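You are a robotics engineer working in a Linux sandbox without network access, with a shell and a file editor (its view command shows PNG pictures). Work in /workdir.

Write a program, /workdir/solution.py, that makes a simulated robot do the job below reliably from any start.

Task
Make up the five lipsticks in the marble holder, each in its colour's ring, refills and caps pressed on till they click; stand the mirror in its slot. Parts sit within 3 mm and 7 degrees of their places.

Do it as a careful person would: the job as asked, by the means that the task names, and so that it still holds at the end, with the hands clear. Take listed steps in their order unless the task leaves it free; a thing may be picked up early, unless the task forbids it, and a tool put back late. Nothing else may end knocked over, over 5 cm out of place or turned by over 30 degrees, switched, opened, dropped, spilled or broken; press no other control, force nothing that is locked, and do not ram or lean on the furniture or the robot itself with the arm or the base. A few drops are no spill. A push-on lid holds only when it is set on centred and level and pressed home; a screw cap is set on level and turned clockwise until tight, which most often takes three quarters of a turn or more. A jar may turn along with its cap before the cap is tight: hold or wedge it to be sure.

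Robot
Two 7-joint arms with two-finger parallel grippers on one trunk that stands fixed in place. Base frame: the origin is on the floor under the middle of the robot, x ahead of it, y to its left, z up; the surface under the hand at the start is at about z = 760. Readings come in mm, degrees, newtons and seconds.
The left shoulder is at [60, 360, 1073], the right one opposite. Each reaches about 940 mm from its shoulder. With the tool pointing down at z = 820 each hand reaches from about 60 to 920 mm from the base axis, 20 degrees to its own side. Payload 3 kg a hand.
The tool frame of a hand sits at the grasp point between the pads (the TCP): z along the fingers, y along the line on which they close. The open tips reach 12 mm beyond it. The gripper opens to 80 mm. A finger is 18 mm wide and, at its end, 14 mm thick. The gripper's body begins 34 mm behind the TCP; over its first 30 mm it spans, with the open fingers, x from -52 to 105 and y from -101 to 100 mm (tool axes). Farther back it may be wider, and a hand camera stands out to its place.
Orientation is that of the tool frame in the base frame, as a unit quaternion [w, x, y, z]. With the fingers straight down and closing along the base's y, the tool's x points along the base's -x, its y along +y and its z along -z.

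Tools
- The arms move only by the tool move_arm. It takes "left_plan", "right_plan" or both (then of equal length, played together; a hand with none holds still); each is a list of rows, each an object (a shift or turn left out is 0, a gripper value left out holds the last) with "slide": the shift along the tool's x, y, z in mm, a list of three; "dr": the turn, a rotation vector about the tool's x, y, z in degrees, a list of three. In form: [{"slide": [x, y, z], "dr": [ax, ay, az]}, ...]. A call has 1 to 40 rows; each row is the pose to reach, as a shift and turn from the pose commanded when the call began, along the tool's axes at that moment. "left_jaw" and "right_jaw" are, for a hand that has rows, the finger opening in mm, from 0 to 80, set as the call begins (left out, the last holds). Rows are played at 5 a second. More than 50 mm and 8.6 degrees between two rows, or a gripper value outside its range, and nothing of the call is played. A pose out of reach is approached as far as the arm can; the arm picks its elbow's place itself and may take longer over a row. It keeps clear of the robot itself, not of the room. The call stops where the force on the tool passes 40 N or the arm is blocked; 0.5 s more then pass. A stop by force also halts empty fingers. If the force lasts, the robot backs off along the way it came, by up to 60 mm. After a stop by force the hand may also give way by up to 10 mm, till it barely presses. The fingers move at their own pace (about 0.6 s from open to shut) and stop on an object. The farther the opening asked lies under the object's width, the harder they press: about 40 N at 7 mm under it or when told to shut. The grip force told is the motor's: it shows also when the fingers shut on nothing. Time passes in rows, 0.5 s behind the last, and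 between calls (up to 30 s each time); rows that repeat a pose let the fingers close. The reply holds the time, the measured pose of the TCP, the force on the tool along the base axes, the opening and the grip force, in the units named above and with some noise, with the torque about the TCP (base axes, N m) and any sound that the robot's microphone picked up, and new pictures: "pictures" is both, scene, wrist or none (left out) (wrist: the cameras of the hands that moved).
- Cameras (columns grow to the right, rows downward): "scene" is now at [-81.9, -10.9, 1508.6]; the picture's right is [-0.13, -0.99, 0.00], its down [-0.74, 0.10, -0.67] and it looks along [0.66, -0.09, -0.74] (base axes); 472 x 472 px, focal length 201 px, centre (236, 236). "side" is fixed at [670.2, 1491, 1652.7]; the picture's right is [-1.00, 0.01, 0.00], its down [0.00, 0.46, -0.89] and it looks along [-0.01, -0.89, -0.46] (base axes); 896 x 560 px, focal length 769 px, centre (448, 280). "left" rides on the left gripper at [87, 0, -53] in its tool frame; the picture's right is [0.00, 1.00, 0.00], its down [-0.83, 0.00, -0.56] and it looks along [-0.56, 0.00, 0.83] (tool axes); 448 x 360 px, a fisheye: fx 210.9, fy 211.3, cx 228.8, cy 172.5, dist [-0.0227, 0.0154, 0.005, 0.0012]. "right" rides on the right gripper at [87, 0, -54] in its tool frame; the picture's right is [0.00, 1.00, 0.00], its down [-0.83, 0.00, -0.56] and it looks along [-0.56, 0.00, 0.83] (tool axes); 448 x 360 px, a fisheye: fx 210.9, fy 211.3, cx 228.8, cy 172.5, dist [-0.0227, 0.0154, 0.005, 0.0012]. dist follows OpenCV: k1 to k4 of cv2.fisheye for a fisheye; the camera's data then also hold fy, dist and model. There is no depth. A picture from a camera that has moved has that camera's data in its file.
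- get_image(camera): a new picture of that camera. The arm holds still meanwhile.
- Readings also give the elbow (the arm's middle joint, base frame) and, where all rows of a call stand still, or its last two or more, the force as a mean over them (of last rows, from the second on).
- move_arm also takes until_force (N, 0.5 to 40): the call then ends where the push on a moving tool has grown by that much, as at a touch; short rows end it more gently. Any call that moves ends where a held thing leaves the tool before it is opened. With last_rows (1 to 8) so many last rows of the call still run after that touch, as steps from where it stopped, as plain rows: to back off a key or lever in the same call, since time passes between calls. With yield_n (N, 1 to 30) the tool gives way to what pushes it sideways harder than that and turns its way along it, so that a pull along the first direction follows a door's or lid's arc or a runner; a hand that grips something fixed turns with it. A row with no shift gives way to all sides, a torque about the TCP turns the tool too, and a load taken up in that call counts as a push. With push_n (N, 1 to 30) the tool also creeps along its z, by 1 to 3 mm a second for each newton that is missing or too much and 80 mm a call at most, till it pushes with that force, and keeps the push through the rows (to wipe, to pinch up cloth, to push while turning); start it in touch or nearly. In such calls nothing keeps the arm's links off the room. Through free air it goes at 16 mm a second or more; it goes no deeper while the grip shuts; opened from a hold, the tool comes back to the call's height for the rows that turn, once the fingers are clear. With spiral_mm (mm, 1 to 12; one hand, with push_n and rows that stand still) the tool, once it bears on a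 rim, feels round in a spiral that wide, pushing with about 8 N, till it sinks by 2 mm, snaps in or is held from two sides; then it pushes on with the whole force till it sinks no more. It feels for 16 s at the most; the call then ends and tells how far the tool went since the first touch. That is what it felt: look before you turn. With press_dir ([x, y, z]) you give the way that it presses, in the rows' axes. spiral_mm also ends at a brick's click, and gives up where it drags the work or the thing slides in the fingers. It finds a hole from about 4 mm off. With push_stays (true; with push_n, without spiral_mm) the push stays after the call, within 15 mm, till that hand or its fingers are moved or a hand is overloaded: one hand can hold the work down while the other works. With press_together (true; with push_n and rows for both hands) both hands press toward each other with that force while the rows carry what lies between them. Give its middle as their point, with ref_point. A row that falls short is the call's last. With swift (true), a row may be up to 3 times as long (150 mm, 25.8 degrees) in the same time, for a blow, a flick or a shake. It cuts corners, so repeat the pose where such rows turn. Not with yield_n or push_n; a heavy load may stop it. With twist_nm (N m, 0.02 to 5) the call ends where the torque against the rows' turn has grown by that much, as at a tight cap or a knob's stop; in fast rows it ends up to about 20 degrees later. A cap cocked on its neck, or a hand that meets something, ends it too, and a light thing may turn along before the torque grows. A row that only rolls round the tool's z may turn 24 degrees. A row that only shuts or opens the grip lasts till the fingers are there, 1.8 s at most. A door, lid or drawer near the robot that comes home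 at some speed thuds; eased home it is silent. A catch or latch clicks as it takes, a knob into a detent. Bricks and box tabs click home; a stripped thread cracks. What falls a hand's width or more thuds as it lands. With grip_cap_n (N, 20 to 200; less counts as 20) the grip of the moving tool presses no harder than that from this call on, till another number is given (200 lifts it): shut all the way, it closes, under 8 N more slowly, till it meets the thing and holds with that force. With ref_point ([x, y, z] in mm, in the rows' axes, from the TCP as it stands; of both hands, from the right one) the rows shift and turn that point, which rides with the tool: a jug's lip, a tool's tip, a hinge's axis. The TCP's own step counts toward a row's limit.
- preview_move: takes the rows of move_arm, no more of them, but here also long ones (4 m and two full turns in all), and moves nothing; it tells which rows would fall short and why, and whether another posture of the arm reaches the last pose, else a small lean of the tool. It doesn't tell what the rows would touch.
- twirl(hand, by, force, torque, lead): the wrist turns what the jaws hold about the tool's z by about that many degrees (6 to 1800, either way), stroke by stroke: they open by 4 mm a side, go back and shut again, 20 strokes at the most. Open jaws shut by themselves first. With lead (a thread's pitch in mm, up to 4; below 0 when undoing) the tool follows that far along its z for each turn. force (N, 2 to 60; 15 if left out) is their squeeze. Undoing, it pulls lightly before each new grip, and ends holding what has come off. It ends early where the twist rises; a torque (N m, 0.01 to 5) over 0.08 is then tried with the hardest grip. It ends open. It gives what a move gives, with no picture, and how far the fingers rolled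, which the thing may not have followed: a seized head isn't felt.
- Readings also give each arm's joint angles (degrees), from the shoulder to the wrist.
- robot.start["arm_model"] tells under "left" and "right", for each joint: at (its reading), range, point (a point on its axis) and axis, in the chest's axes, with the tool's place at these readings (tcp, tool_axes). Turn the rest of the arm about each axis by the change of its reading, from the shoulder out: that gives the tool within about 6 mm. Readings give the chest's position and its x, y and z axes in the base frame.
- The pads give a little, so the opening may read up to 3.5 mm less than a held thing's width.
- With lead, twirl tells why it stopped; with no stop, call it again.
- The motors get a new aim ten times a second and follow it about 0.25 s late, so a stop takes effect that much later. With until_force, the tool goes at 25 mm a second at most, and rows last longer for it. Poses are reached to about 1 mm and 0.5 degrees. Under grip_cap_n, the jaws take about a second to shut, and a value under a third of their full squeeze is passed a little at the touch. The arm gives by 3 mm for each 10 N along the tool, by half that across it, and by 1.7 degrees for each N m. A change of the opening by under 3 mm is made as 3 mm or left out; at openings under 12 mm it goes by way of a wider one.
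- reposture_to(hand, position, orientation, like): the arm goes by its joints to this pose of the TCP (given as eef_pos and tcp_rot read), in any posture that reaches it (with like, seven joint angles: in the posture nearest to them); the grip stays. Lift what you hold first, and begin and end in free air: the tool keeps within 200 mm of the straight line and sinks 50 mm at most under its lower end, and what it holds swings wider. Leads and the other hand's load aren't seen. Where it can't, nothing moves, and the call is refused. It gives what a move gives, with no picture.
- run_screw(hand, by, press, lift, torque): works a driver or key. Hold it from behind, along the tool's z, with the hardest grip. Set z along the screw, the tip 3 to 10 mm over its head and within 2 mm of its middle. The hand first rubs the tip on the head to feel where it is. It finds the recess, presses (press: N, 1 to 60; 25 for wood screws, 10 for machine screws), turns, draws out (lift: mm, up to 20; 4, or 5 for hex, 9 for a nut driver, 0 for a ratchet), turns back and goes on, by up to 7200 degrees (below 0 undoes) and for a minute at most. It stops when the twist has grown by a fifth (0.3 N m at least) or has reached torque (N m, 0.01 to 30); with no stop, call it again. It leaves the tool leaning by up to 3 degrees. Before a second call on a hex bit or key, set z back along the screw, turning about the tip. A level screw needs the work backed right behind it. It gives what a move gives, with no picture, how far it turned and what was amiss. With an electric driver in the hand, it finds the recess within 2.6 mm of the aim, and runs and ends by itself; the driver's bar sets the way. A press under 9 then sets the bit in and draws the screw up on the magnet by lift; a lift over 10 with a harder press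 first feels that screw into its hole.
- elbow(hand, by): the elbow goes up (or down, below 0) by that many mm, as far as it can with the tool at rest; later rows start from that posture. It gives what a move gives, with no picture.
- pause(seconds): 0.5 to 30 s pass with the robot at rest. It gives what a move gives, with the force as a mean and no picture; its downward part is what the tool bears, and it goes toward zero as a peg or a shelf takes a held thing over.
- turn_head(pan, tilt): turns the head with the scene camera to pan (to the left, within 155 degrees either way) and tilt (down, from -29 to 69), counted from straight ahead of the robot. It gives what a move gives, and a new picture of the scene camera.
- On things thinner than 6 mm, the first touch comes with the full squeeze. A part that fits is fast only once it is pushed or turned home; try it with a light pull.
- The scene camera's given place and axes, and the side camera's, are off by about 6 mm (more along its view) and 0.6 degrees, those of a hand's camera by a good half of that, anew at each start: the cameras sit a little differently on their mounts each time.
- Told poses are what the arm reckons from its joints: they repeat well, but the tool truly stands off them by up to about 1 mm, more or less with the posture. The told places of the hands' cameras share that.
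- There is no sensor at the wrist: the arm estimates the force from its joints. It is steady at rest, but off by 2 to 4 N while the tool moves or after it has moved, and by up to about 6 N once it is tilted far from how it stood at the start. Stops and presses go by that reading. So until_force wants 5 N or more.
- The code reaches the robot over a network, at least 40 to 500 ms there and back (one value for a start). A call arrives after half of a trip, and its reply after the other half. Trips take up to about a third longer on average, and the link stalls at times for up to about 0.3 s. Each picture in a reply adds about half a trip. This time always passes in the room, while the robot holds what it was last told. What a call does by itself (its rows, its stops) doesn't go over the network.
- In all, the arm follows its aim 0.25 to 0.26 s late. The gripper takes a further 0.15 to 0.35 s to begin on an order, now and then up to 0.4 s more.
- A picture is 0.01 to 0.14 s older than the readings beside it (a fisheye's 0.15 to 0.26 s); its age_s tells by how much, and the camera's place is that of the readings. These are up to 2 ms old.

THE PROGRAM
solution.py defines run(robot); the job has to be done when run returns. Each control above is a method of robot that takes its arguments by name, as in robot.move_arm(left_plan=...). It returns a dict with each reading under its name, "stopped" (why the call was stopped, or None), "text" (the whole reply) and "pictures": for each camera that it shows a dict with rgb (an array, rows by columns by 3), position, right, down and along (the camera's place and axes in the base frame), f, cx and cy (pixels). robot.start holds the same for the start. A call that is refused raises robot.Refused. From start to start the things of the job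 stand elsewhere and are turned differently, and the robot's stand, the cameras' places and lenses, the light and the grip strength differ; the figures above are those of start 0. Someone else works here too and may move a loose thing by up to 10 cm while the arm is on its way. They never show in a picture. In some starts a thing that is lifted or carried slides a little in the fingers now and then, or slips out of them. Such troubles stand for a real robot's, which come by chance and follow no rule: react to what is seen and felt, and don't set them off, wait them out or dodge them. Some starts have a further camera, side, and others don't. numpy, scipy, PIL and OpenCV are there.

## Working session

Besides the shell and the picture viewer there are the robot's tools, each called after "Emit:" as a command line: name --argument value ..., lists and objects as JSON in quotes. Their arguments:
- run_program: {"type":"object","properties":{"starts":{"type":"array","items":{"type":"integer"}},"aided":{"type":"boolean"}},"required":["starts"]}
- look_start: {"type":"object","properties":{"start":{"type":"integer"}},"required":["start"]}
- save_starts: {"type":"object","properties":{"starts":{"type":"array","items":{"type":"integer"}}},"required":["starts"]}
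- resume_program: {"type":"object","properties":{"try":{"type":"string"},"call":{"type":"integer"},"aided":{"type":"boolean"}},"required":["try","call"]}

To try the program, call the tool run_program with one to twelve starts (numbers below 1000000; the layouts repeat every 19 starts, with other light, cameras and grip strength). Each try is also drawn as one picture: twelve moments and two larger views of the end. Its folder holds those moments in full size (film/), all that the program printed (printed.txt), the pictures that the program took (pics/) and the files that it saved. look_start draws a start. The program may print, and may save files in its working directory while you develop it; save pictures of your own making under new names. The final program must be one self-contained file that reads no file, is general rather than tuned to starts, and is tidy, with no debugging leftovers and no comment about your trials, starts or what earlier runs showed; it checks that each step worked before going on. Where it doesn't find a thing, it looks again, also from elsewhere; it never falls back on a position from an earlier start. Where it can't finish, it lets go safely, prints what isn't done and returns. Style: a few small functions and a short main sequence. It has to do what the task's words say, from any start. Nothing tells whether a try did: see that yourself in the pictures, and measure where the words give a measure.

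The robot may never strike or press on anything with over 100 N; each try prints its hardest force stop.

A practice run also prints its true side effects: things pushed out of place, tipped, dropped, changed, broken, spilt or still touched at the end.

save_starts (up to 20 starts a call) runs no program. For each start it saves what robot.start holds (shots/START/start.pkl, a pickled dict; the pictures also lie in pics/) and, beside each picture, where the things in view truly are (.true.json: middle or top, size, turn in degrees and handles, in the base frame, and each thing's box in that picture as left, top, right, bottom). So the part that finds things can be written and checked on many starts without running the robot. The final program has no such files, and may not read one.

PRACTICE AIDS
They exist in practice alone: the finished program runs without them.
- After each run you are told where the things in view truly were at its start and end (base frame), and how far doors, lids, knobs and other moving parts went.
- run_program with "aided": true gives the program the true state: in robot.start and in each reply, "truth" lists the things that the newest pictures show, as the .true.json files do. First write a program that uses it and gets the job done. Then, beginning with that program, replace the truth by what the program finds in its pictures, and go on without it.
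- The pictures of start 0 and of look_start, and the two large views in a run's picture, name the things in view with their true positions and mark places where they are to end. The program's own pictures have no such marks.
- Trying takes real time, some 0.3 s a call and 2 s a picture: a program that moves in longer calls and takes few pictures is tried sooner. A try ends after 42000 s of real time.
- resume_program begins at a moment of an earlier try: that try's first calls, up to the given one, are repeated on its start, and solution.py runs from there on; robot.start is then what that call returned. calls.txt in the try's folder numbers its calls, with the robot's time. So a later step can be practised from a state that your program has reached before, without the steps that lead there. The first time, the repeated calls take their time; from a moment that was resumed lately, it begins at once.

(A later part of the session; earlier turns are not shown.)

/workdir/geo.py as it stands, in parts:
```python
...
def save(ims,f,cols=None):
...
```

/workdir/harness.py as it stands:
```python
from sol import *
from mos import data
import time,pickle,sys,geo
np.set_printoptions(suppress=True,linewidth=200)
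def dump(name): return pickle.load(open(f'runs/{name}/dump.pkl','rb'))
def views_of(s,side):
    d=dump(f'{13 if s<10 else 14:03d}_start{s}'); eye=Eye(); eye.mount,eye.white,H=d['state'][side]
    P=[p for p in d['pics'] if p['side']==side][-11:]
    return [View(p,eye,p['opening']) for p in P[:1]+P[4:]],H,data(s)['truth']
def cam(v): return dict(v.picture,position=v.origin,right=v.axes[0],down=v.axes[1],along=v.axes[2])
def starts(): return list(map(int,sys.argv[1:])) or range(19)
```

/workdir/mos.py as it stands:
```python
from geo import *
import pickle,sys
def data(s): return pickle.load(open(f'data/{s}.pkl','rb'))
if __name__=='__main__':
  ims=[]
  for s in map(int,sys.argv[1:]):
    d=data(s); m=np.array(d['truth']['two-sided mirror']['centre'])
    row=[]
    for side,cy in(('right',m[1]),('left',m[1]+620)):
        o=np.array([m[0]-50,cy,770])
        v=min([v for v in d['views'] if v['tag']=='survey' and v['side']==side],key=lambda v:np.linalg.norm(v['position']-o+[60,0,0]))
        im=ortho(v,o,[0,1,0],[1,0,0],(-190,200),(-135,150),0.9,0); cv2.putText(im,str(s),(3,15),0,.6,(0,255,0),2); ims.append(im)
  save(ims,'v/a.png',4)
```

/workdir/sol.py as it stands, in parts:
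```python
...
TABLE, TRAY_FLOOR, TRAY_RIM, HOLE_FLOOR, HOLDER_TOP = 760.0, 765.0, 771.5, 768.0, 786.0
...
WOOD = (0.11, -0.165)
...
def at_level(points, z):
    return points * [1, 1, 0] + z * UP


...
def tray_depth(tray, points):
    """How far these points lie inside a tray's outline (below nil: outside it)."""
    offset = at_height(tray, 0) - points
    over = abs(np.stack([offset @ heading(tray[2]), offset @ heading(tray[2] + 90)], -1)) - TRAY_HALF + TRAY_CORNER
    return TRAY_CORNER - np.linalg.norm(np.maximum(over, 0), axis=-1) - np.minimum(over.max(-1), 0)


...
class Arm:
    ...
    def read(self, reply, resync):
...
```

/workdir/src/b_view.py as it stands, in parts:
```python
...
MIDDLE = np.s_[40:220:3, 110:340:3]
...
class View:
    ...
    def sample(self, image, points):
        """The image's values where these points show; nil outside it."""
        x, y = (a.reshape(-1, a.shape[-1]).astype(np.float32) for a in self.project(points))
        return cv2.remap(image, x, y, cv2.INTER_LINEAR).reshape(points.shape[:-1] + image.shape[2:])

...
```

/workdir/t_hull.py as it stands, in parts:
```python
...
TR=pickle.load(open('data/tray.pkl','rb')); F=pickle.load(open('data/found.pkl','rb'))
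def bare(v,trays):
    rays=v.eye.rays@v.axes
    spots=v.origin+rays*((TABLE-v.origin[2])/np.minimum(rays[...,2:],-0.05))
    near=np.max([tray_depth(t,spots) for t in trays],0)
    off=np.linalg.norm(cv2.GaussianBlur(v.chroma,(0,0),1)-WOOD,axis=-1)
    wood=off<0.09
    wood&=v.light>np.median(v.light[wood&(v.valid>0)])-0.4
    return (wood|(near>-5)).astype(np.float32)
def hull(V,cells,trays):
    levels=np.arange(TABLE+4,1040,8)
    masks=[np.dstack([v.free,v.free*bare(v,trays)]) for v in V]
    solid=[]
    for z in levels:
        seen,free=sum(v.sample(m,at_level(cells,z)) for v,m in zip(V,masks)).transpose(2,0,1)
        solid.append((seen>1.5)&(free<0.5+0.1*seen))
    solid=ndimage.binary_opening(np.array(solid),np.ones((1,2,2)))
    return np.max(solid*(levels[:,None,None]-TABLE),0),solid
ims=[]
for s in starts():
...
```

View /workdir/v/a.png

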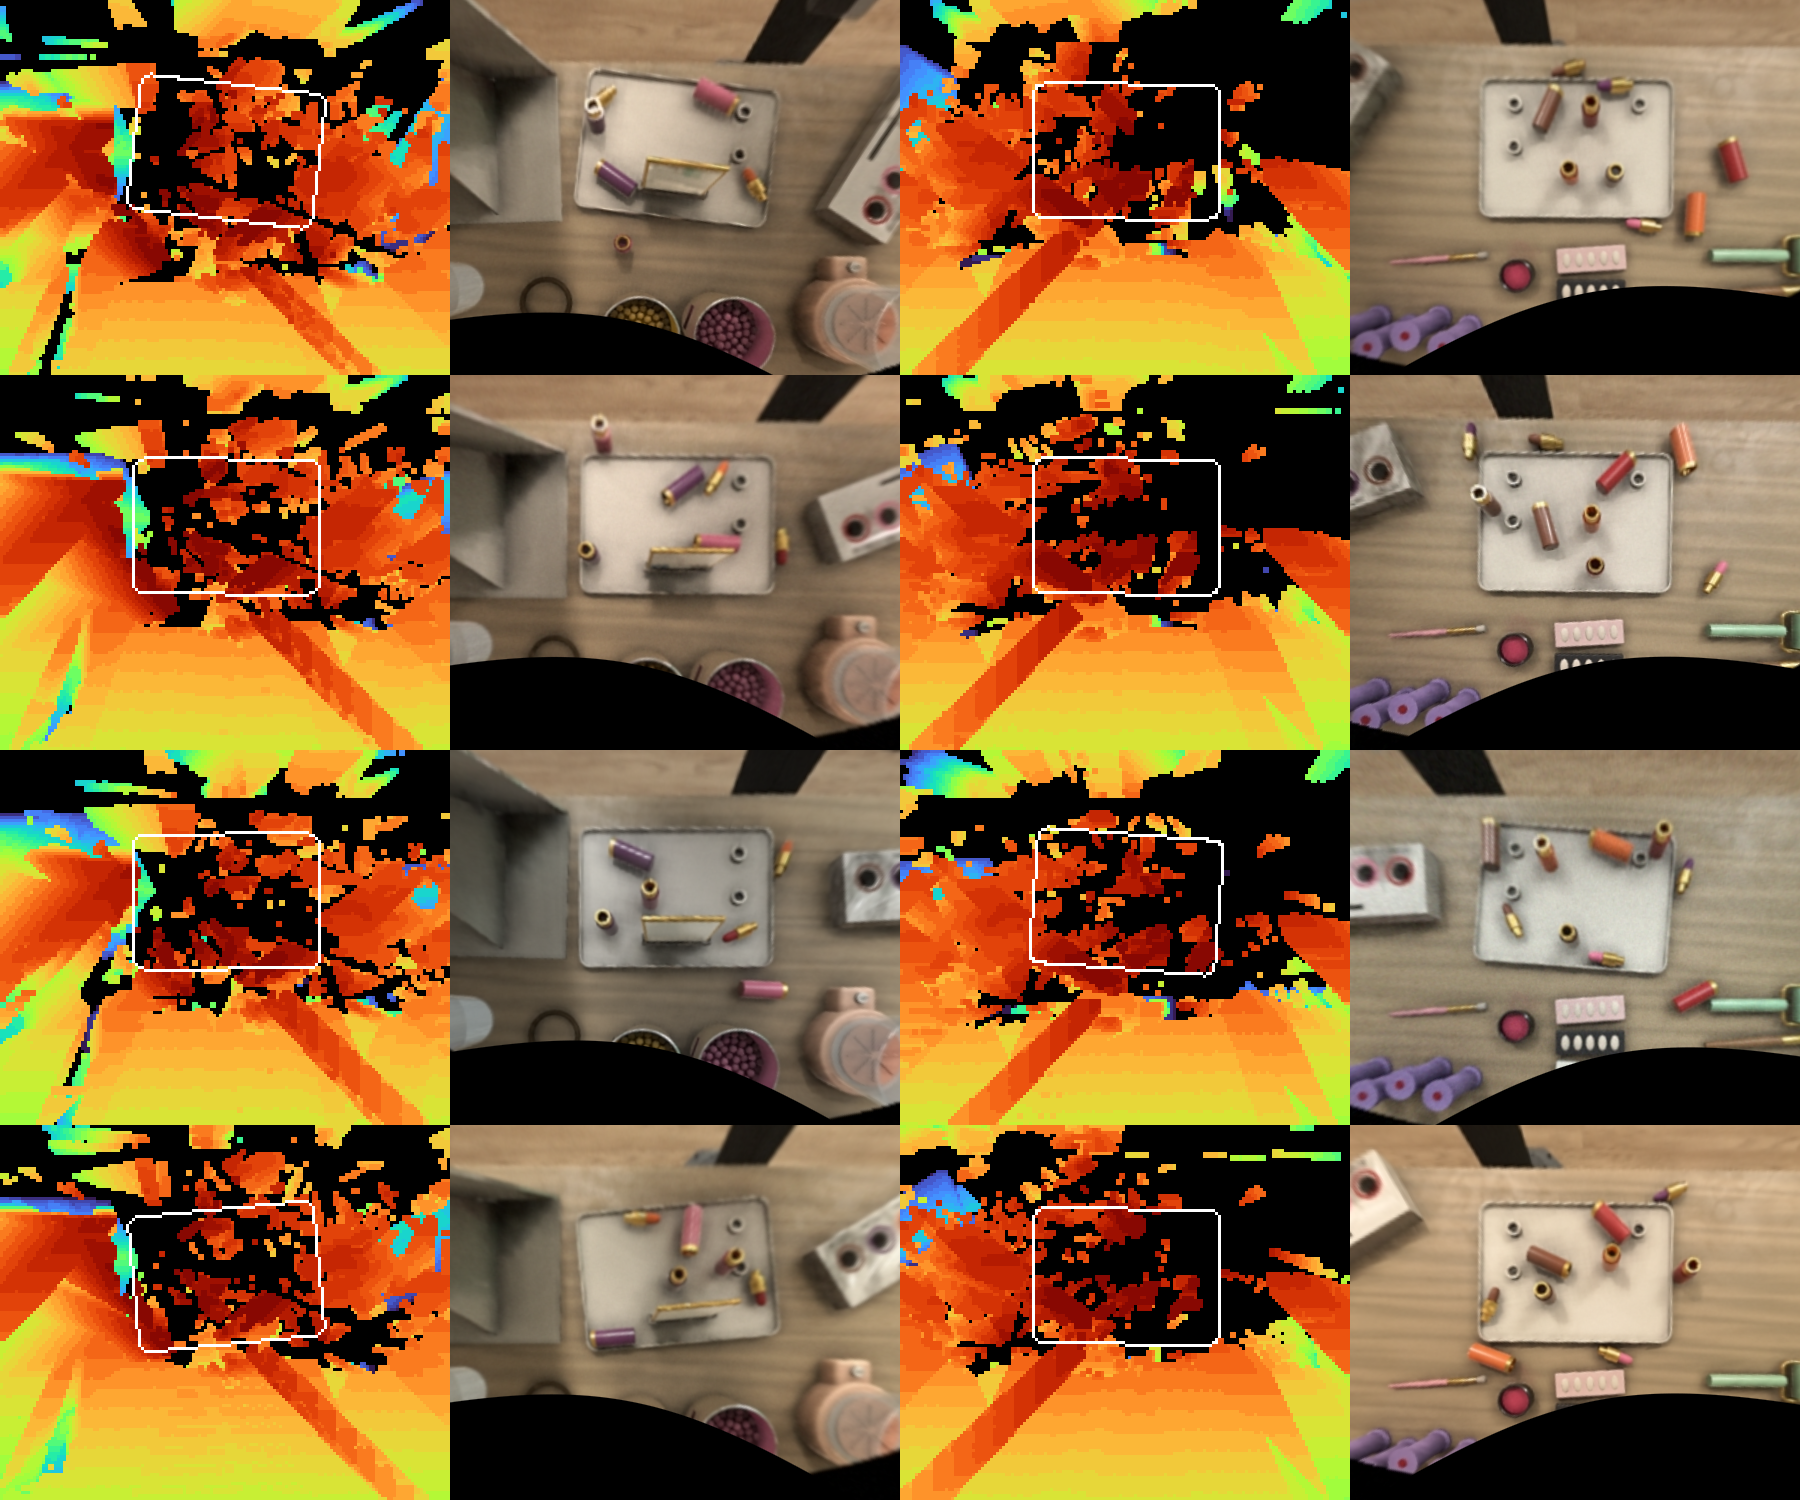

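```bash
cd /workdir && export OMP_NUM_THREADS=1 OPENBLAS_NUM_THREADS=1 && cat > t_x.py <<'E'
from harness import *
ims=[]
for s in starts():
    V,H,T=views_of(s,'right')
    for i in (2,4):
        v=V[i]; ch=cv2.GaussianBlur(v.chroma,(0,0),1.2)
        ims+=[v.picture['rgb']]+[cv2.applyColorMap(np.clip(m*255,0,255).astype(np.uint8),cv2.COLORMAP_TURBO)[...,::-1] for m in((v.light-np.median(v.light[MIDDLE]))/1.6+.5,(ch[...,0]-WOOD[0])/.3+.5,(ch[...,1]-WOOD[1])/.3+.5)]
geo.save(ims,'v/a.png',4)
E
python3 t_x.py 3 7
```

```text
(no output)
```

View /workdir/v/a.png

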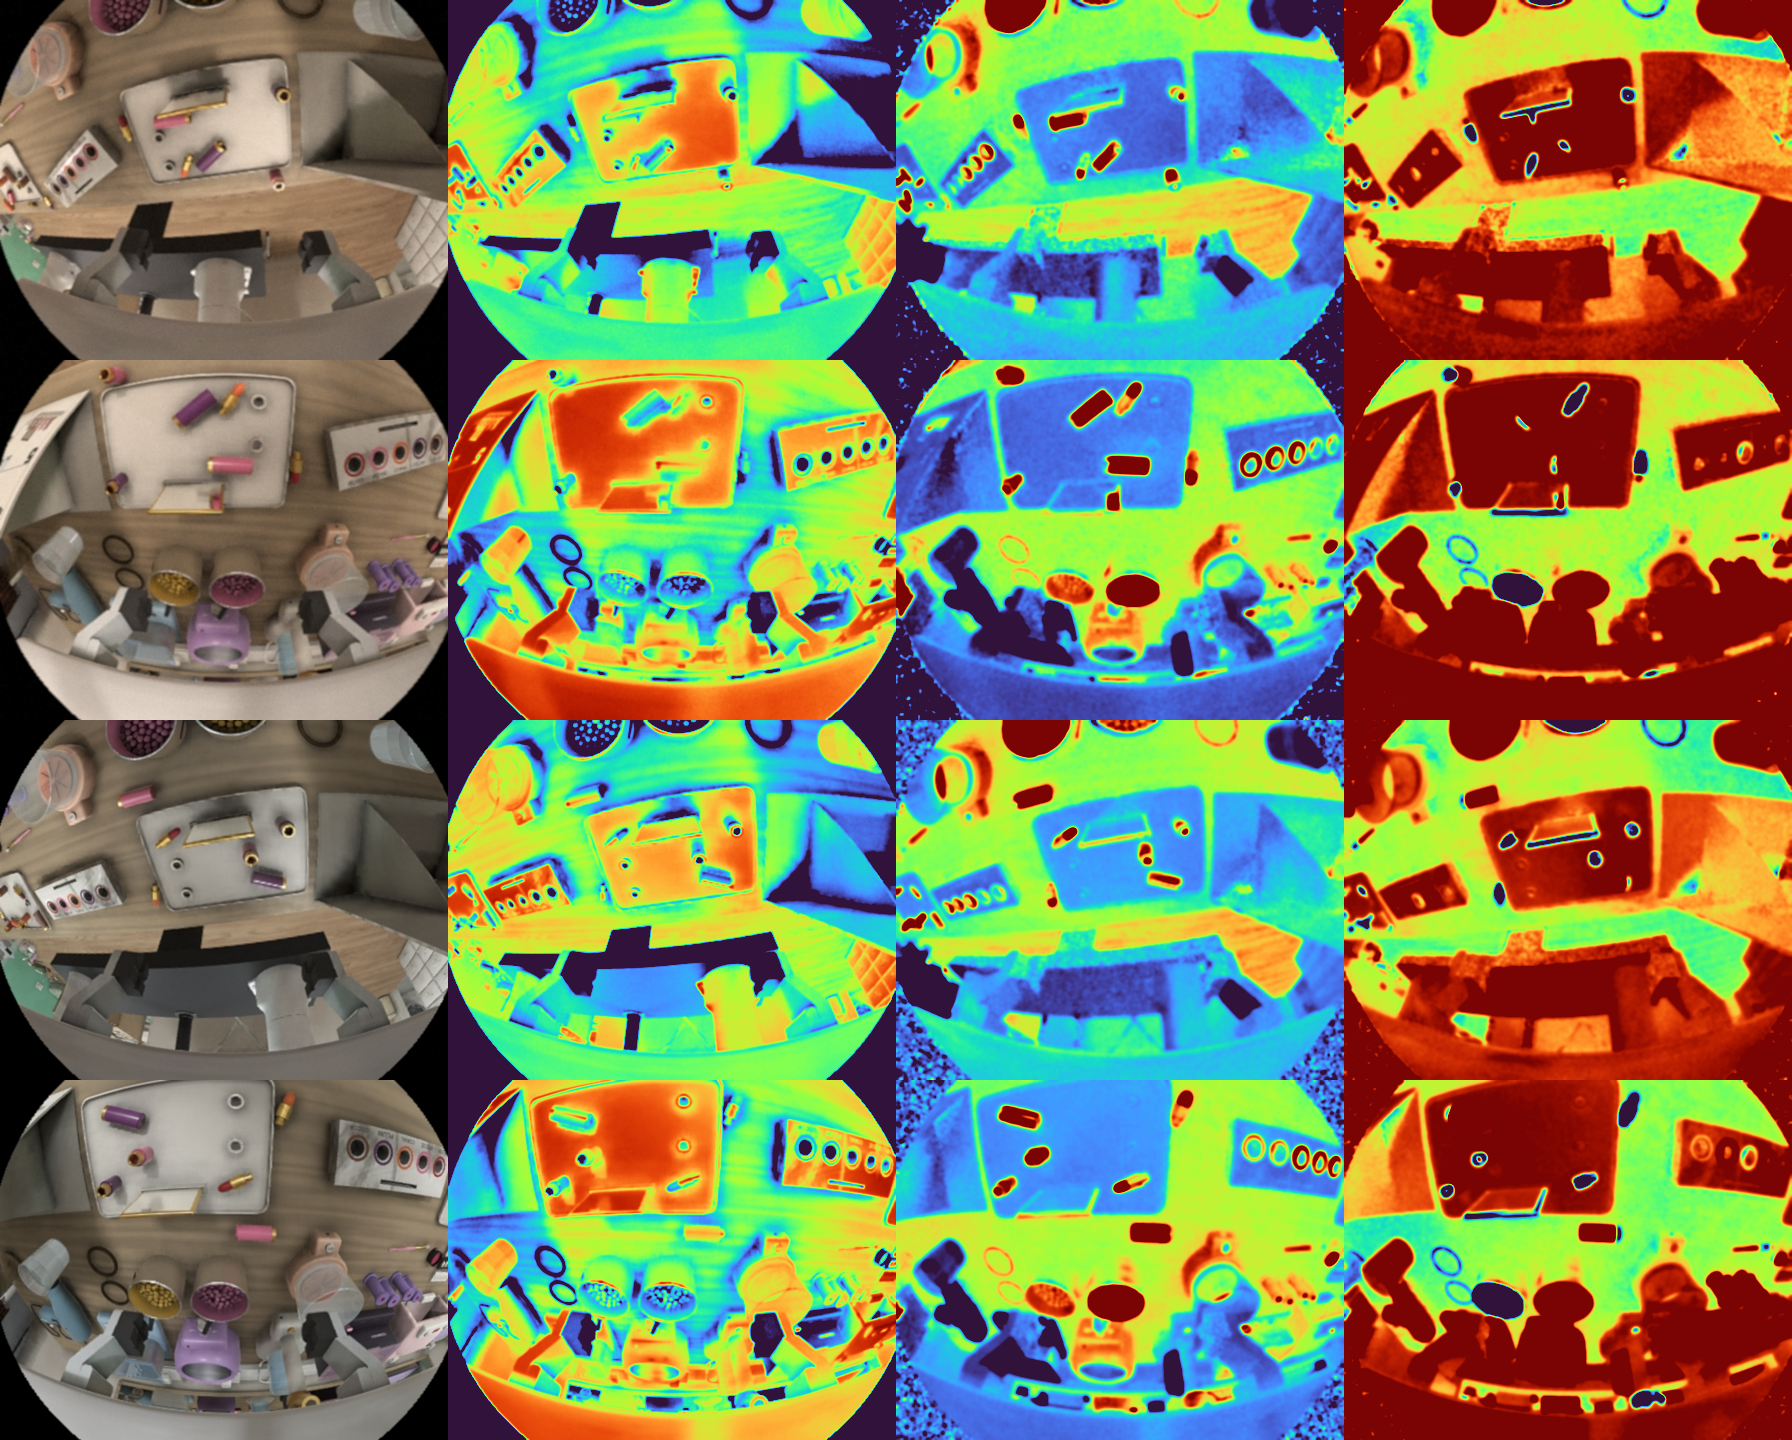

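```bash
cd /workdir && export OMP_NUM_THREADS=1 OPENBLAS_NUM_THREADS=1 && python3 - <<'E'
s=open('t_hull.py').read()
old=s[s.index("def bare"):s.index("ims=[]")]
new='''def bare(v,trays):
    rays=v.eye.rays@v.axes
    spots=v.origin+rays*((TABLE-v.origin[2])/np.minimum(rays[...,2:],-0.05))
    near=np.max([tray_depth(t,spots) for t in trays],0)
    off=np.linalg.norm(cv2.GaussianBlur(v.chroma,(0,0),1)-WOOD,axis=-1)
    wood=off<0.08
    wood&=v.light>np.median(v.light[wood&(v.valid>0)])-0.4
    return (wood|(near>-5)).astype(np.float32)
def hull(V,cells,trays):
    levels=np.arange(TABLE+3,1050,8)[:,None,None]
    masks=[np.dstack([v.free,v.free*bare(v,trays)]) for v in V]
    seen,free=np.array([sum(v.sample(m,at_level(cells,z)) for v,m in zip(V,masks)) for z in levels.ravel()]).transpose(3,0,1,2)
    solid=free<0.4+0.12*seen
    grounded=np.cumsum(~solid,0)<=2
    tops=ndimage.binary_opening(solid&(seen>3.5)&(levels<880),np.ones((1,3,3)))
    solid=ndimage.binary_opening(solid&grounded&(seen>0.5),np.ones((2,2,2)))|tops
    return np.max(solid*(levels-TABLE),0),solid
'''
s=s.replace(old,new)
open('t_hull.py','w').write(s)
E
python3 t_hull.py 0 3 7 12 >/dev/null
```

```text
(no output)
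```

View /workdir/v/a.png

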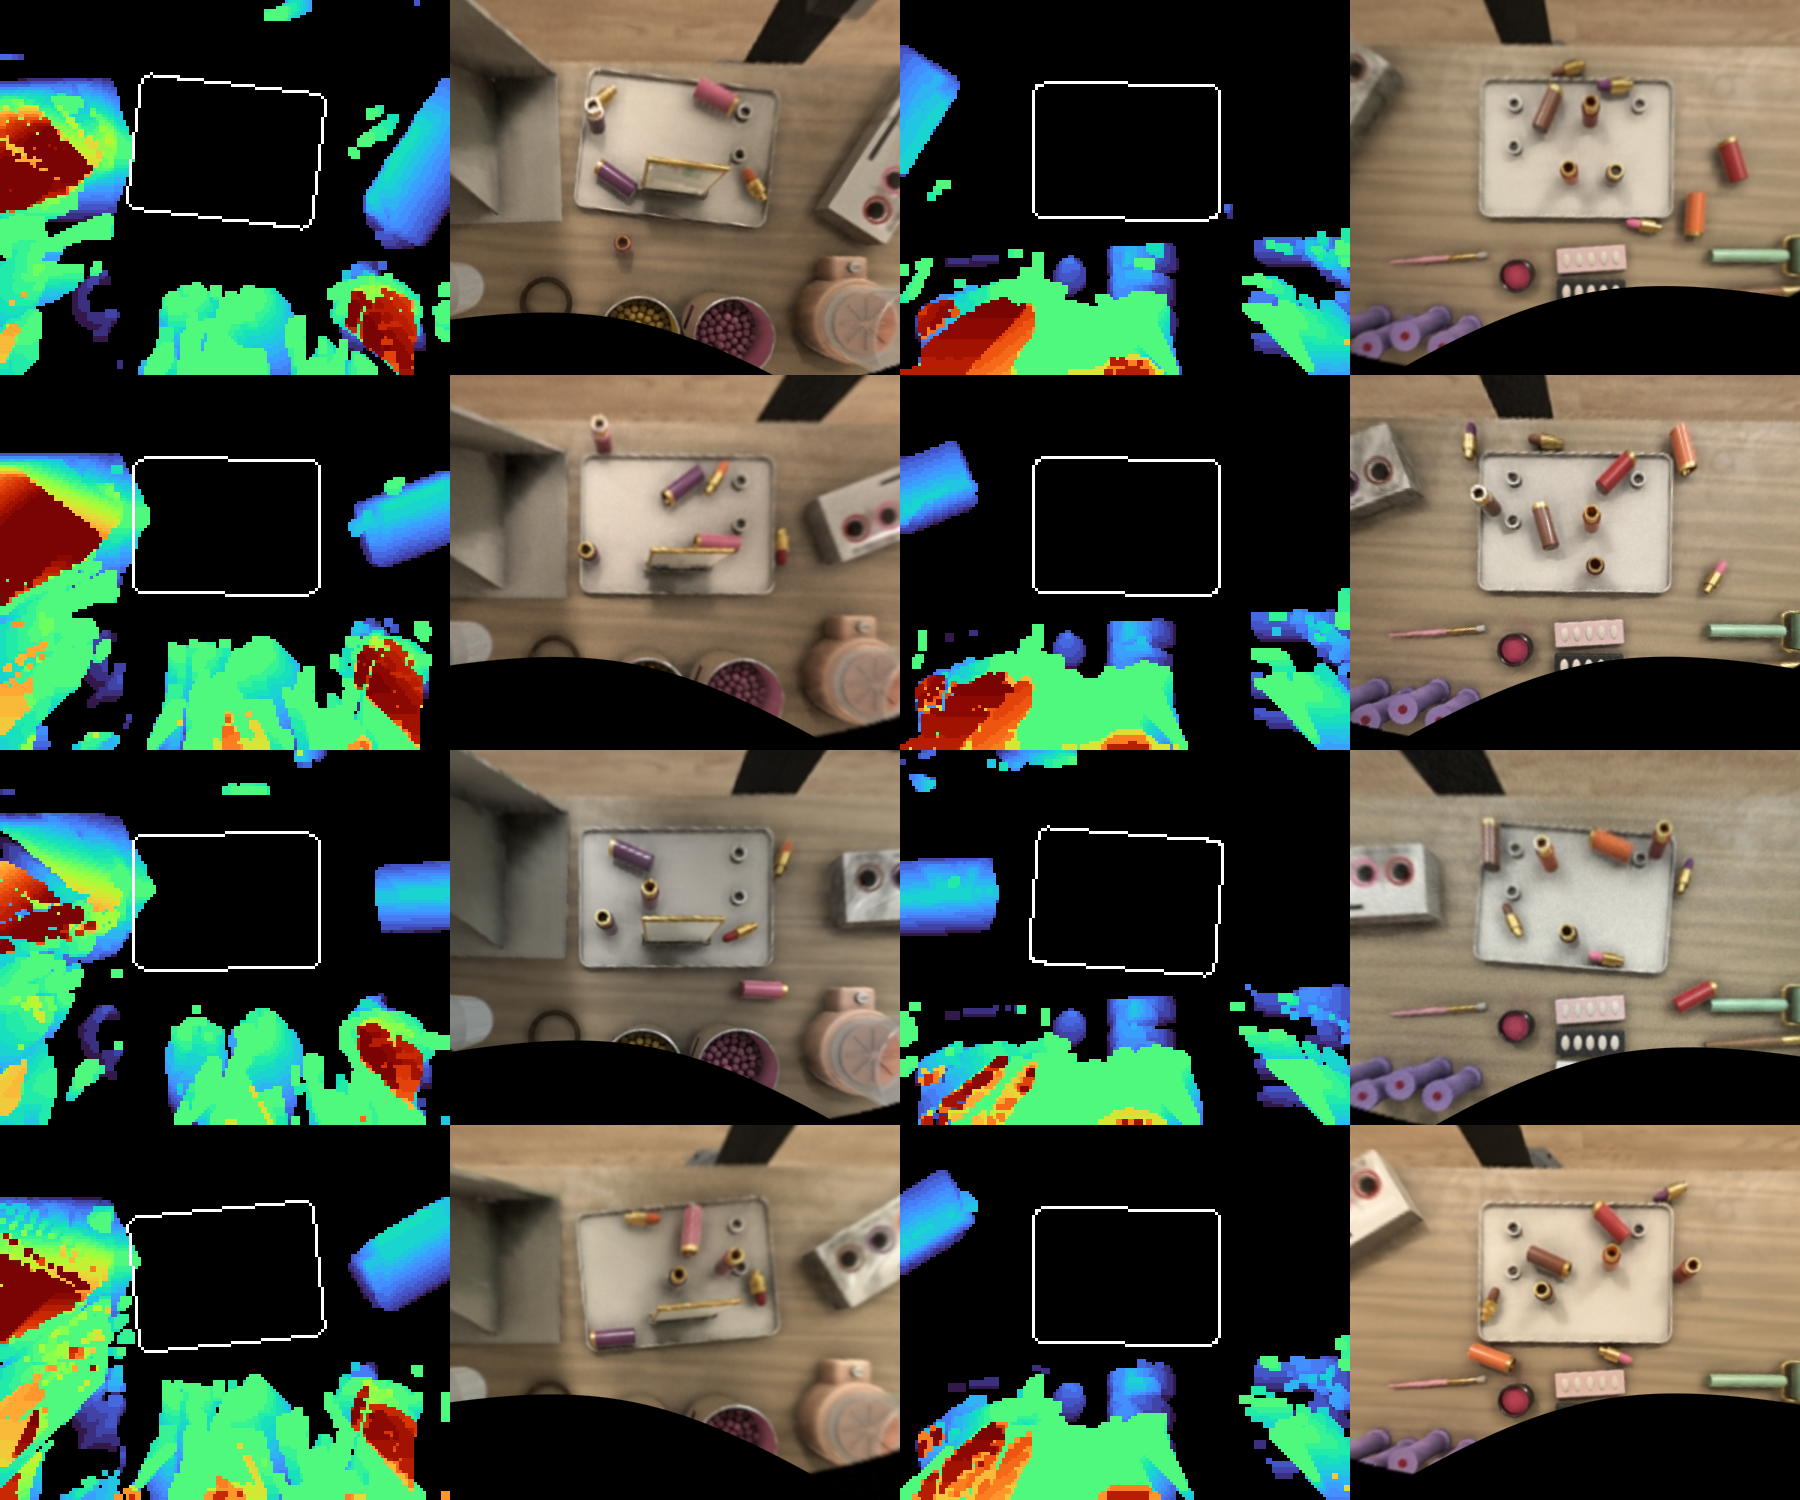

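```bash
cd /workdir && ls runs | grep -E '^0(09|10|11|12)' ; cut -c1-330 runs/011_start2/log.txt | sed -n '20,75p'; ls runs/011_start2/pics | head -40
```

```text
009_start13
010_start2
011_start2
012_start2
r [470.  -53.6 985.4] err [-0.8  0.8 -0.5] [0.  0.1 0. ] t 46.7 F [0.3, -4.8, -0.7] open 28.3 0.0 q [ 52  -3 -22 142  70  39 -27] {"right joints allow a turn about the tool's z of": [140.0, -180.0]}
r [470.  -19.7 951.5] err [-0.7  0.7 -0.3] [0.  0.1 0. ] t 48.6 F [0.3, -4.2, -0.9] open 28.3 0.0 q [ 54   4 -20 138  79  38 -32] {"right joints allow a turn about the tool's z of": [150.0, -170.0]}
r [470.  -19.7 951.5] err [-0.7 -0.  -0.1] [ 0.   0.  -0.1] t 51.3 F [-1.3, -6.2, -0.3] open 15.4 25.5 q [ 54   4 -20 138  79  38 -32] {"right joints allow a turn about the tool's z of": [150.0, -170.0]}
l [470.   0. 940.] err [ 0.7 -0.1  0.7] [0.1 0.  0.1] t 53.3 F [0.0, -0.3, -1.6] open 28.3 0.2 q [  35    7    1  136   80   35 -122] {"left joints allow a turn about the tool's z of": [80.0, -240.0]}
l [470.   35.4 975.4] err [ 0.5 -0.2  0.6] [0.1 0.  0.1] t 54.4 F [-0.6, -0.5, -1.4] open 28.3 0.1 q [  33   -1   -1  140   74   38 -118] {"left joints allow a turn about the tool's z of": [90.0, -230.0]}
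r [470.  -19.7 951.5] err [-1.   0.7 -0.2] [0.  0.1 0. ] t 55.7 F [-0.5, -4.4, -0.5] open 15.4 26.2 q [ 54   4 -20 138  79  38 -32] {"right joints allow a turn about the tool's z of": [150.0, -170.0]}
l [ 450.  300. 1000.] err [-0.1  0.   0.7] [ 0.1 -0.1  0.2] t 59.1 F [2.0, 0.6, 0.7] open 28.3 0.1 q [  5 -21   4 152   2  49   8] {"left joints allow a turn about the tool's z of": [260.0, -150.0]}
r [467.5  67.7 940. ] err [-0.6  0.7  0. ] [-0.1 -0.2  0. ] t 60.9 F [-0.6, -0.1, 0.0] open 15.4 25.7 q [ 74  19 -28 117  12  47  55] {"right joints allow a turn about the tool's z of": [90.0, -270.0]}
r [467.5  67.7 843. ] err [-0.8  0.6 -0.3] [-0.1  0.   0.1] t 62.6 F [-0.8, 1.5, 0.9] open 15.4 25.9 q [ 70  29 -23 118  19  36  50] {"right joints allow a turn about the tool's z of": [90.0, -310.0]}
r [467.5  67.7 831. ] err [-1.   1.3  0. ] [-0.1  0.   0.1] t 64.6 F [-0.4, 1.3, 1.3] open 15.4 26.1 q [ 69  30 -22 118  19  35  50] {"right joints allow a turn about the tool's z of": [90.0, -310.0]}
r [467.5  67.7 829.5] err [-0.8  0.9  0.4] [-0.1  0.   0.1] t 65.9 F [-0.5, 1.1, 1.5] open 15.4 26.8 q [ 69  31 -22 118  19  35  49] {"right joints allow a turn about the tool's z of": [90.0, -310.0]}
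r [467.5  67.7 828. ] err [-1.3  0.8  0.8] [0.  0.  0.1] t 67.2 F [-0.3, 1.5, 4.1] open 15.4 25.9 q [ 69  31 -22 118  20  35  49] {"right joints allow a turn about the tool's z of": [90.0, -310.0]}
r [467.5  67.7 826.5] err [-1.2  1.   2.2] [0.  0.  0.1] t 68.5 F [-0.6, 1.0, 6.0] open 15.4 25.8 q [ 69  31 -22 118  20  35  49] {"right joints allow a turn about the tool's z of": [90.0, -310.0]}
r [467.5  67.7 825. ] err [-0.9  1.2  3.5] [ 0.1 -0.1  0.1] t 69.8 F [-1.0, 0.7, 9.9] open 15.4 26.2 q [ 69  31 -22 118  20  35  49] {"right joints allow a turn about the tool's z of": [90.0, -310.0]}
r [467.5  67.7 823.5] err [-0.3  1.4  5.1] [ 0.1 -0.1  0.1] t 71.0 F [-1.7, 0.4, 12.1] open 15.4 25.9 q [ 69  31 -22 118  20  35  49] {"right joints allow a turn about the tool's z of": [90.0, -310.0]}
r [467.5  67.7 822. ] err [-0.3  1.5  6.6] [ 0.1 -0.   0.1] t 72.3 F [-2.6, -0.2, 14.2] open 15.4 26.1 q [ 69  31 -22 118  20  35  49] {"right joints allow a turn about the tool's z of": [90.0, -310.0]}
r [467.5  67.7 820.5] err [-0.1  1.7  7.9] [ 0.1 -0.1  0.1] t 73.6 F [-3.6, -1.5, 18.3] open 15.4 25.6 q [ 69  31 -22 117  20  35  49] {"right joints allow a turn about the tool's z of": [90.0, -310.0]}
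r [467.5  67.7 819. ] err [-0.1  1.7  8.2] [ 0.1 -0.1  0.1] t 74.9 F [-3.6, -2.6, 18.4] open 15.4 25.9 q [ 69  31 -22 117  20  35  49] {"right joints allow a turn about the tool's z of": [90.0, -310.0], 'heard': 'snap'} heard: snap
r [467.5  67.7 817.5] err [0.1 1.6 9.5] [ 0.1 -0.1  0.1] t 76.2 F [-3.9, -2.8, 20.2] open 15.4 25.8 q [ 68  31 -22 117  20  35  49] {"right joints allow a turn about the tool's z of": [90.0, -310.0]}
r [467.5  67.7 816. ] err [ 0.1  1.5 10.5] [ 0.1 -0.2  0. ] t 77.5 F [-4.0, -4.4, 24.2] open 15.4 26.0 q [ 69  31 -22 117  20  35  49] {"right joints allow a turn about the tool's z of": [90.0, -310.0]}
r [467.5  67.7 814.5] err [ 0.   1.3 11.8] [ 0.1 -0.4  0. ] t 78.7 F [-3.4, -3.6, 26.1] open 15.4 25.8 q [ 69  31 -22 118  20  34  49] {"right joints allow a turn about the tool's z of": [90.0, -310.0]}
r [467.5  67.7 813. ] err [0.2 1.2 9.2] [ 0.1 -0.2  0. ] t 80.0 F [-2.6, -3.5, 20.1] open 15.5 25.9 q [ 68  32 -22 117  20  34  49] {"right joints allow a turn about the tool's z of": [90.0, -310.0]}
clock: 80.0
left_eef_pos: [450.2, 299.3, 1000.5]
left_tcp_rot: [0.002, -0.001, 1.0, 0.0]
left_contact_force: [0.4, 0.3, 0.0]
left_mean force: [0.29, 0.14, -0.14]
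left_moment: [0.12, -0.14, 0.15]
left_opening: 28.3
left_finger_force: 0.1
left_joint angles: [5.1, -21.2, 3.7, 152.3, 1.8, 48.7, 7.5]
left_elbow: [22.1, 358.1, 1396.9]
right_eef_pos: [467.7, 68.9, 822.2]
right_tcp_rot: [0.002, 0.139, 0.99, 0.001]
right_contact_force: [-2.6, -3.5, 20.1]
right_mean force: [-3.01, -4.13, 21.76]
right_moment: [-0.13, 0.06, 0.37]
right_opening: 15.5
right_finger_force: 25.9
right_joint angles: [68.4, 31.7, -21.6, 117.4, 19.9, 34.2, 49.1]
right_elbow: [173.0, -155.9, 1302.0]
right joints allow a turn about the tool's z of: [90.0, -310.0]
chest position: [-0.3, -0.1, 1073.0]
chest axes: [[1.0, 0.0, 0.0004], [0.0, 1.0, 0.0001], [-0.0004, -0.0001, 1.0]]
r [467.5  67.7 823. ] err [-0.5  0.3 -0.3] [-0.1  0.   0.1] t 81.3 F [0.4, -0.1, 1.0] open 15.5 25.9 q [ 70  32 -23 117  21  35  48] {"right joints allow a turn about the tool's z of": [90.0, -310.0]}
r [467.5  67.7 823. ] err [-0.5  0.4 -0.2] [-0.1  0.   0.1] t 83.5 F [0.2, 0.2, 0.6] open 28.5 0.0 q [ 70  32 -23 117  21  35  48] {"right joints allow a turn about the tool's z of": [90.0, -310.0]}
r [467.5  67.7 900. ] err [-0.9  0.4 -0.3] [-0.1  0.   0.1] t 85.0 F [-0.9, 1.5, 0.7] open 28.5 0.2 q [ 72  23 -27 118  15  43  52] {"right joints allow a turn about the tool's z of": [90.0, -310.0]}
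r [ 450. -300. 1000.] err [-0.1  0.4  0.4] [-0.2  0.2  0.1] t 87.7 F [-1.1, 1.1, -0.2] open 28.5 0.1 q [ 52 -28 -43 151 -24  53  27] {"right joints allow a turn about the tool's z of": [100.0, -270.0]}
r [ 441.2 -347.9  880. ] err [ 0.2 -0.1  0.8] [-0.1  0.2  0.4] t 90.2 F [-0.8, -0.3, 0.2] open 31.5 0.1 q [ 72 -19 -77 158 -37  32 -44] {"right joints allow a turn about the tool's z of": [180.0, -190.0]}
r [ 441.2 -347.9  779. ] err [-0.1  0.4  4.3] [-0.2  0.3  0.2] t 92.1 F [-1.2, 0.3, 1.8] open 31.7 0.6 q [ 126  -23 -136  153  -58   19  -28] {"right joints allow a turn about the tool's z of": [170.0, -190.0], 'stops so far': '1, the hardest at 115 N'} stops so far: 1, the hardest at 115 N stopped in row 5 (right hand): the for
r [ 441.1 -347.5  783.3] err [0.  0.  0.1] [-0.1 -0.1  0. ] t 94.4 F [-0.5, 0.8, 0.9] open 21.0 25.5 q [ 126  -23 -136  153  -58   19  -28] {"right joints allow a turn about the tool's z of": [170.0, -190.0], 'stops so far': '1, the hardest at 115 N'} stops so far: 1, the hardest at 115 N
r [ 441.2 -347.9  900. ] err [-0.1 -0.2 -0.1] [-0.1 -0.1  0. ] t 96.4 F [-0.9, 0.2, -0.2] open 21.0 25.9 q [ 65 -22 -69 157 -36  36 -44] {"right joints allow a turn about the tool's z of": [180.0, -190.0], 'stops so far': '1, the hardest at 115 N'} stops so far: 1, the hardest at 115 N
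l [ 470.    65.8 1001.5] err [ 0.6 -0.8  0.8] [0.4 0.  0.1] t 98.4 F [-2.0, 0.2, -2.3] open 34.2 0.1 q [ 28  -6   0 142  68  42 -24] {"left joints allow a turn about the tool's z of": [180.0, -140.0], 'stops so far': '1, the hardest at 115 N'} stops so far: 1, the hardest at 115 N
r [470.   0. 940.] err [-1.   0.6 -0.7] [-0.1 -0.1 -0.1] t 100.7 F [0.9, -4.5, 0.0] open 21.0 26.3 q [ 134  -45 -103  144  -14    6  -58] {"right joints allow a turn about the tool's z of": [240.0, -190.0], 'stops so far': '1, the hardest at 115 N'} stops so far: 1, the hardest at 115 N
l [470.   51.6 987.4] err [ 0.8 -0.5  0.5] [0.3 0.  0.1] t 102.1 F [-0.4, -0.6, -0.4] open 34.2 0.1 q [ 30  -3   0 141  71  40 -26] {"left joints allow a turn about the tool's z of": [180.0, -140.0], 'stops so far': '1, the hardest at 115 N'} stops so far: 1, the hardest at 115 N
l [470.   23.3 959.1] err [ 0.9 -0.3  0.5] [ 0.1 -0.4  0.2] t 103.8 F [-1.2, 0.4, -0.9] open 34.2 0.0 q [ 31   2   2 139  77  37 -31] {"left joints allow a turn about the tool's z of": [170.0, -140.0], 'stops so far': '1, the hardest at 115 N'} stops so far: 1, the hardest at 115 N
000_left.json
000_left.png
000_right.json
000_right.png
000_scene.json
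000_scene.png
000_side.json
000_side.png
010_right.json
010_right.png
022_left.json
022_left.png
027_right.json
027_right.png
028_right.json
028_right.png
033_right.json
033_right.png
037_right.json
037_right.png
055_right.json
055_right.png
057_right.json
057_right.png
064_right.json
064_right.png
068_left.json
068_left.png
069_left.json
069_left.png
074_left.json
074_left.png
078_left.json
078_left.png
095_left.json
095_left.png
097_left.json
097_left.png
```

```bash
cd /workdir && python3 - <<'E'
import geo,numpy as np,cv2
from PIL import Image
ims=[]
for n in '022_left 027_right 028_right 033_right 037_right 055_right 068_left 074_left'.split():
    im=np.array(Image.open(f'runs/011_start2/pics/{n}.png').convert('RGB')); cv2.putText(im,n,(3,15),0,.6,(0,255,0),2); ims.append(im)
geo.save(ims,'v/a.png',4)
E
cut -c1-420 runs/012_start2/log.txt | sed 's/{"[a-z]* joints allow[^]]*\]//' | grep -v '^[a-z_ ]*:' | head -40; grep -h 'stopped in row' runs/01[012]_start2/log.txt | sed 's/.*stopped in row/stopped in row/' | head
```

```text
l [468.5  67.6 889.4] err [-0.1  0.   0.1] [-0. -0. -0.] t 120.3 F [1.0, 1.7, -0.1] open 21.4 25.7 q [ 34   9   2 137   0  33  20]
off [0, 0]
l [467.3  67.9 889. ] err [0.4 0.3 0.6] [-0. -0. -0.] t 121.2 F [1.0, 2.1, -0.2] open 21.4 25.7 q [ 34   9   2 137   0  33  20]
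l [467.3  67.9 868. ] err [0.3 0.2 0.6] [-0. -0. -0.] t 123.0 F [1.9, 1.0, 0.2] open 21.4 25.8 q [ 34  12   2 137  -1  30  20]
l [467.3  67.9 868. ] err [  1.5  -4.  -31.9] [ 0.9  0.1 -0.9] t 142.3 F [2.3, 12.0, 8.6] open 21.3 26.3 q [ 34  17   2 136  -3  27  21] the left tool went since the first touch: [0.7, -3.4, -0.6]
l [468.8  63.9 891.1] err [-1.8 -2.8 -3.1] [-0.8  0.2 -0.1] t 144.2 F [-0.6, 0.6, -0.3] open 21.3 26.0 q [ 33  10   3 136  -1  34  20]
off [1.5, 0]
l [467.3  67.9 889. ] err [-0.1 -0.2  0.5] [-0.  -0.1 -0.1] t 145.0 F [0.6, 0.1, -0.5] open 21.3 25.7 q [ 33   9   3 137  -1  34  19]
l [468.8  67.9 868. ] err [0.  0.  0.4] [-0.  -0.1 -0. ] t 146.7 F [1.0, 1.4, -1.2] open 21.3 25.9 q [ 33  12   3 137  -1  31  19]
l [468.8  67.9 868. ] err [  0.1  -1.2 -32.2] [-0.8  0.1  0.1] t 151.1 F [0.1, 0.0, 2.4] open 21.3 25.9 q [ 32  17   3 137   0  26  19] the left tool went since the first touch: [-0.3, 0.1, -26.3] stopped in row 4 (left hand): it sank and bears again, or is held from two sides; the commanded pose is now the measured one
l [468.9  66.7 890.8] err [ 0.1  0.2 -0.2] [-0.  -0.  -0.1] t 153.0 F [0.6, 2.1, -0.7] open 21.3 26.0 q [ 32   9   4 137   0  33  18]
off [0, -1.5]
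l [467.3  67.9 889. ] err [-0.5  0.  -0.6] [-0.  -0.  -0.1] t 153.8 F [0.6, 1.3, -0.1] open 21.3 26.1 q [ 32   9   4 138   0  33  18]
l [467.3  66.4 868. ] err [ 0.3  0.  -0.2] [-0.  0.  0.] t 155.5 F [0.9, 1.7, -0.5] open 21.3 26.1 q [ 32  12   4 137   0  30  18]
l [467.3  66.4 868. ] err [  2.1  -4.4 -32.8] [ 0.1 -0.6 -0.2] t 174.8 F [1.6, 2.9, 7.6] open 21.3 25.7 q [ 32  18   4 136  -2  26  20] the left tool went since the first touch: [1.3, -4.0, -0.4]
l [469.4  62.  890.2] err [-0.5  0.4 -3.4] [ 0.1  0.6 -0. ] t 176.7 F [1.1, 1.2, -1.4] open 21.3 26.3 q [ 32  10   4 136   0  33  19]
off [-2.5, 0]
l [467.3  67.9 889. ] err [-0.5  0.2 -0.8] [-0.  0.  0.] t 177.5 F [0.5, 0.8, -0.2] open 21.3 25.8 q [ 31   9   4 138   0  33  18]
l [464.8  67.9 868. ] err [ 1.  -0.4 11. ] [-0.  0.  0.] t 179.1 F [1.9, 1.2, 0.7] open 21.3 25.8 q [ 31  11   4 138   0  32  19] stopped in row 5 (left hand): the force on the tool changed by as much as was asked; the commanded pose now lies on the row's line, as far along as the tool got
l [465.8  67.5 879. ] err [  3.5  -5.2 -43.6] [-0.  -0.9 -0.5] t 197.7 F [1.6, 2.1, 2.1] open 21.3 25.9 q [ 32  17   4 137  -3  25  20] the left tool went since the first touch: [2.1, -4.0, -28.3] stopped in row 4 (left hand): it sank and bears again, or is held from two sides; the commanded pose is now the measured one
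l [469.3  62.3 890.4] err [ 0.1  0.3 -0.5] [ 0.   0.1 -0. ] t 199.5 F [0.6, 1.9, 0.0] open 21.3 25.9 q [ 31  10   5 137  -1  32  19]
off [0, 2.5]
l [467.3  67.9 889. ] err [-0.2  0.   0. ] [-0. -0.  0.] t 200.4 F [1.3, 1.8, -0.4] open 21.3 26.7 q [ 31   9   4 138  -1  32  19]
l [467.3  70.4 868. ] err [ 0.3  0.3 -0.6] [-0.1  0.  -0. ] t 202.2 F [-0.7, 0.8, 0.2] open 21.3 26.0 q [ 31  12   4 138  -2  29  19]
l [467.3  70.4 868. ] err [  0.9  -5.7 -32.7] [-0.9 -1.5  0.1] t 222.7 F [-0.5, 1.9, 1.9] open 21.3 26.0 q [ 31  17   4 138  -3  22  21] the left tool went since the first touch: [-0.3, -4.8, -28.6] stopped in row 4 (left hand): it sank and bears again, or is held from two sides; the commanded pose is now the measured one
l [468.2  64.7 890.3] err [ 0.2 -0.3 -1. ] [-0. -0. -0.] t 224.6 F [1.0, 1.5, -2.0] open 21.3 26.5 q [ 31   9   5 139  -2  30  20]
l [467.3  67.9 889. ] err [ 0.7  0.1 -0.5] [-0.   0.   0.1] t 225.4 F [1.2, 0.7, -1.5] open 21.3 26.0 q [ 30   9   5 139  -2  29  19]
l [467.3  67.9 868. ] err [ 0.3  0.1 -0.8] [-0.   0.   0.1] t 227.1 F [1.3, 1.6, 0.1] open 21.3 25.9 q [ 31  12   5 139  -2  26  20]
l [467.3  67.9 868. ] err [  2.2  -3.7 -34. ] [-0.1  0.2 -0.1] t 232.2 F [-0.6, 1.4, 2.5] open 21.3 25.9 q [ 31  17   4 138  -3  22  21] the left tool went since the first touch: [1.0, -3.1, -28.6] heard: snap stopped in row 4 (left hand): it sank and bears again, or is held from two sides; the commanded pose is now the measured one
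l [469.5  64.2 834. ] err [ 1.3 -1.1 -0.5] [-0.1 -0.6  0. ] t 233.7 F [-3.0, 4.6, 23.1] open 21.3 26.1 q [ 31  18   4 138  -4  22  21]
l [470.8  63.1 833.5] err [0.1 0.2 0.5] [-0. -0.  0.] t 236.6 F [1.2, 1.8, -0.8] open 34.2 0.0 q [ 31  17   4 138  -4  22  21]
l [470.8  63.1 893.5] err [ -0.8   1.5 -10.6] [ 0.2  0.3 -0. ] t 237.7 F [-0.3, 2.4, -1.5] open 34.2 0.0 q [ 30  10   5 138  -2  29  20]
stopped in row 5 (left hand): the force on the tool changed by as much as was asked; the commanded pose now lies on the row's line, as far along as the tool got
stopped in row 4 (right hand): the force on the tool changed by as much as was asked; the commanded pose now lies on the row's line, as far along as the tool got
stopped in row 15 (right hand): the force on the tool changed by as much as was asked; the commanded pose now lies on the row's line, as far along as the tool got
stopped in row 5 (right hand): the force on the tool changed by as much as was asked; the commanded pose now lies on the row's line, as far along as the tool got
stopped in row 5 (right hand): the force on the tool passed its limit at 115 N (the readings are from after the stop); the commanded pose is now the measured one
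stopped in row 16 (left hand): the force on the tool changed by as much as was asked; the commanded pose now lies on the row's line, as far along as the tool got
stopped in row 4 (left hand): it sank and bears again, or is held from two sides; the commanded pose is now the measured one
stopped in row 5 (left hand): the force on the tool changed by as much as was asked; the commanded pose now lies on the row's line, as far along as the tool got
stopped in row 4 (left hand): it sank and bears again, or is held from two sides; the commanded pose is now the measured one
stopped in row 4 (left hand): it sank and bears again, or is held from two sides; the commanded pose is now the measured one
```

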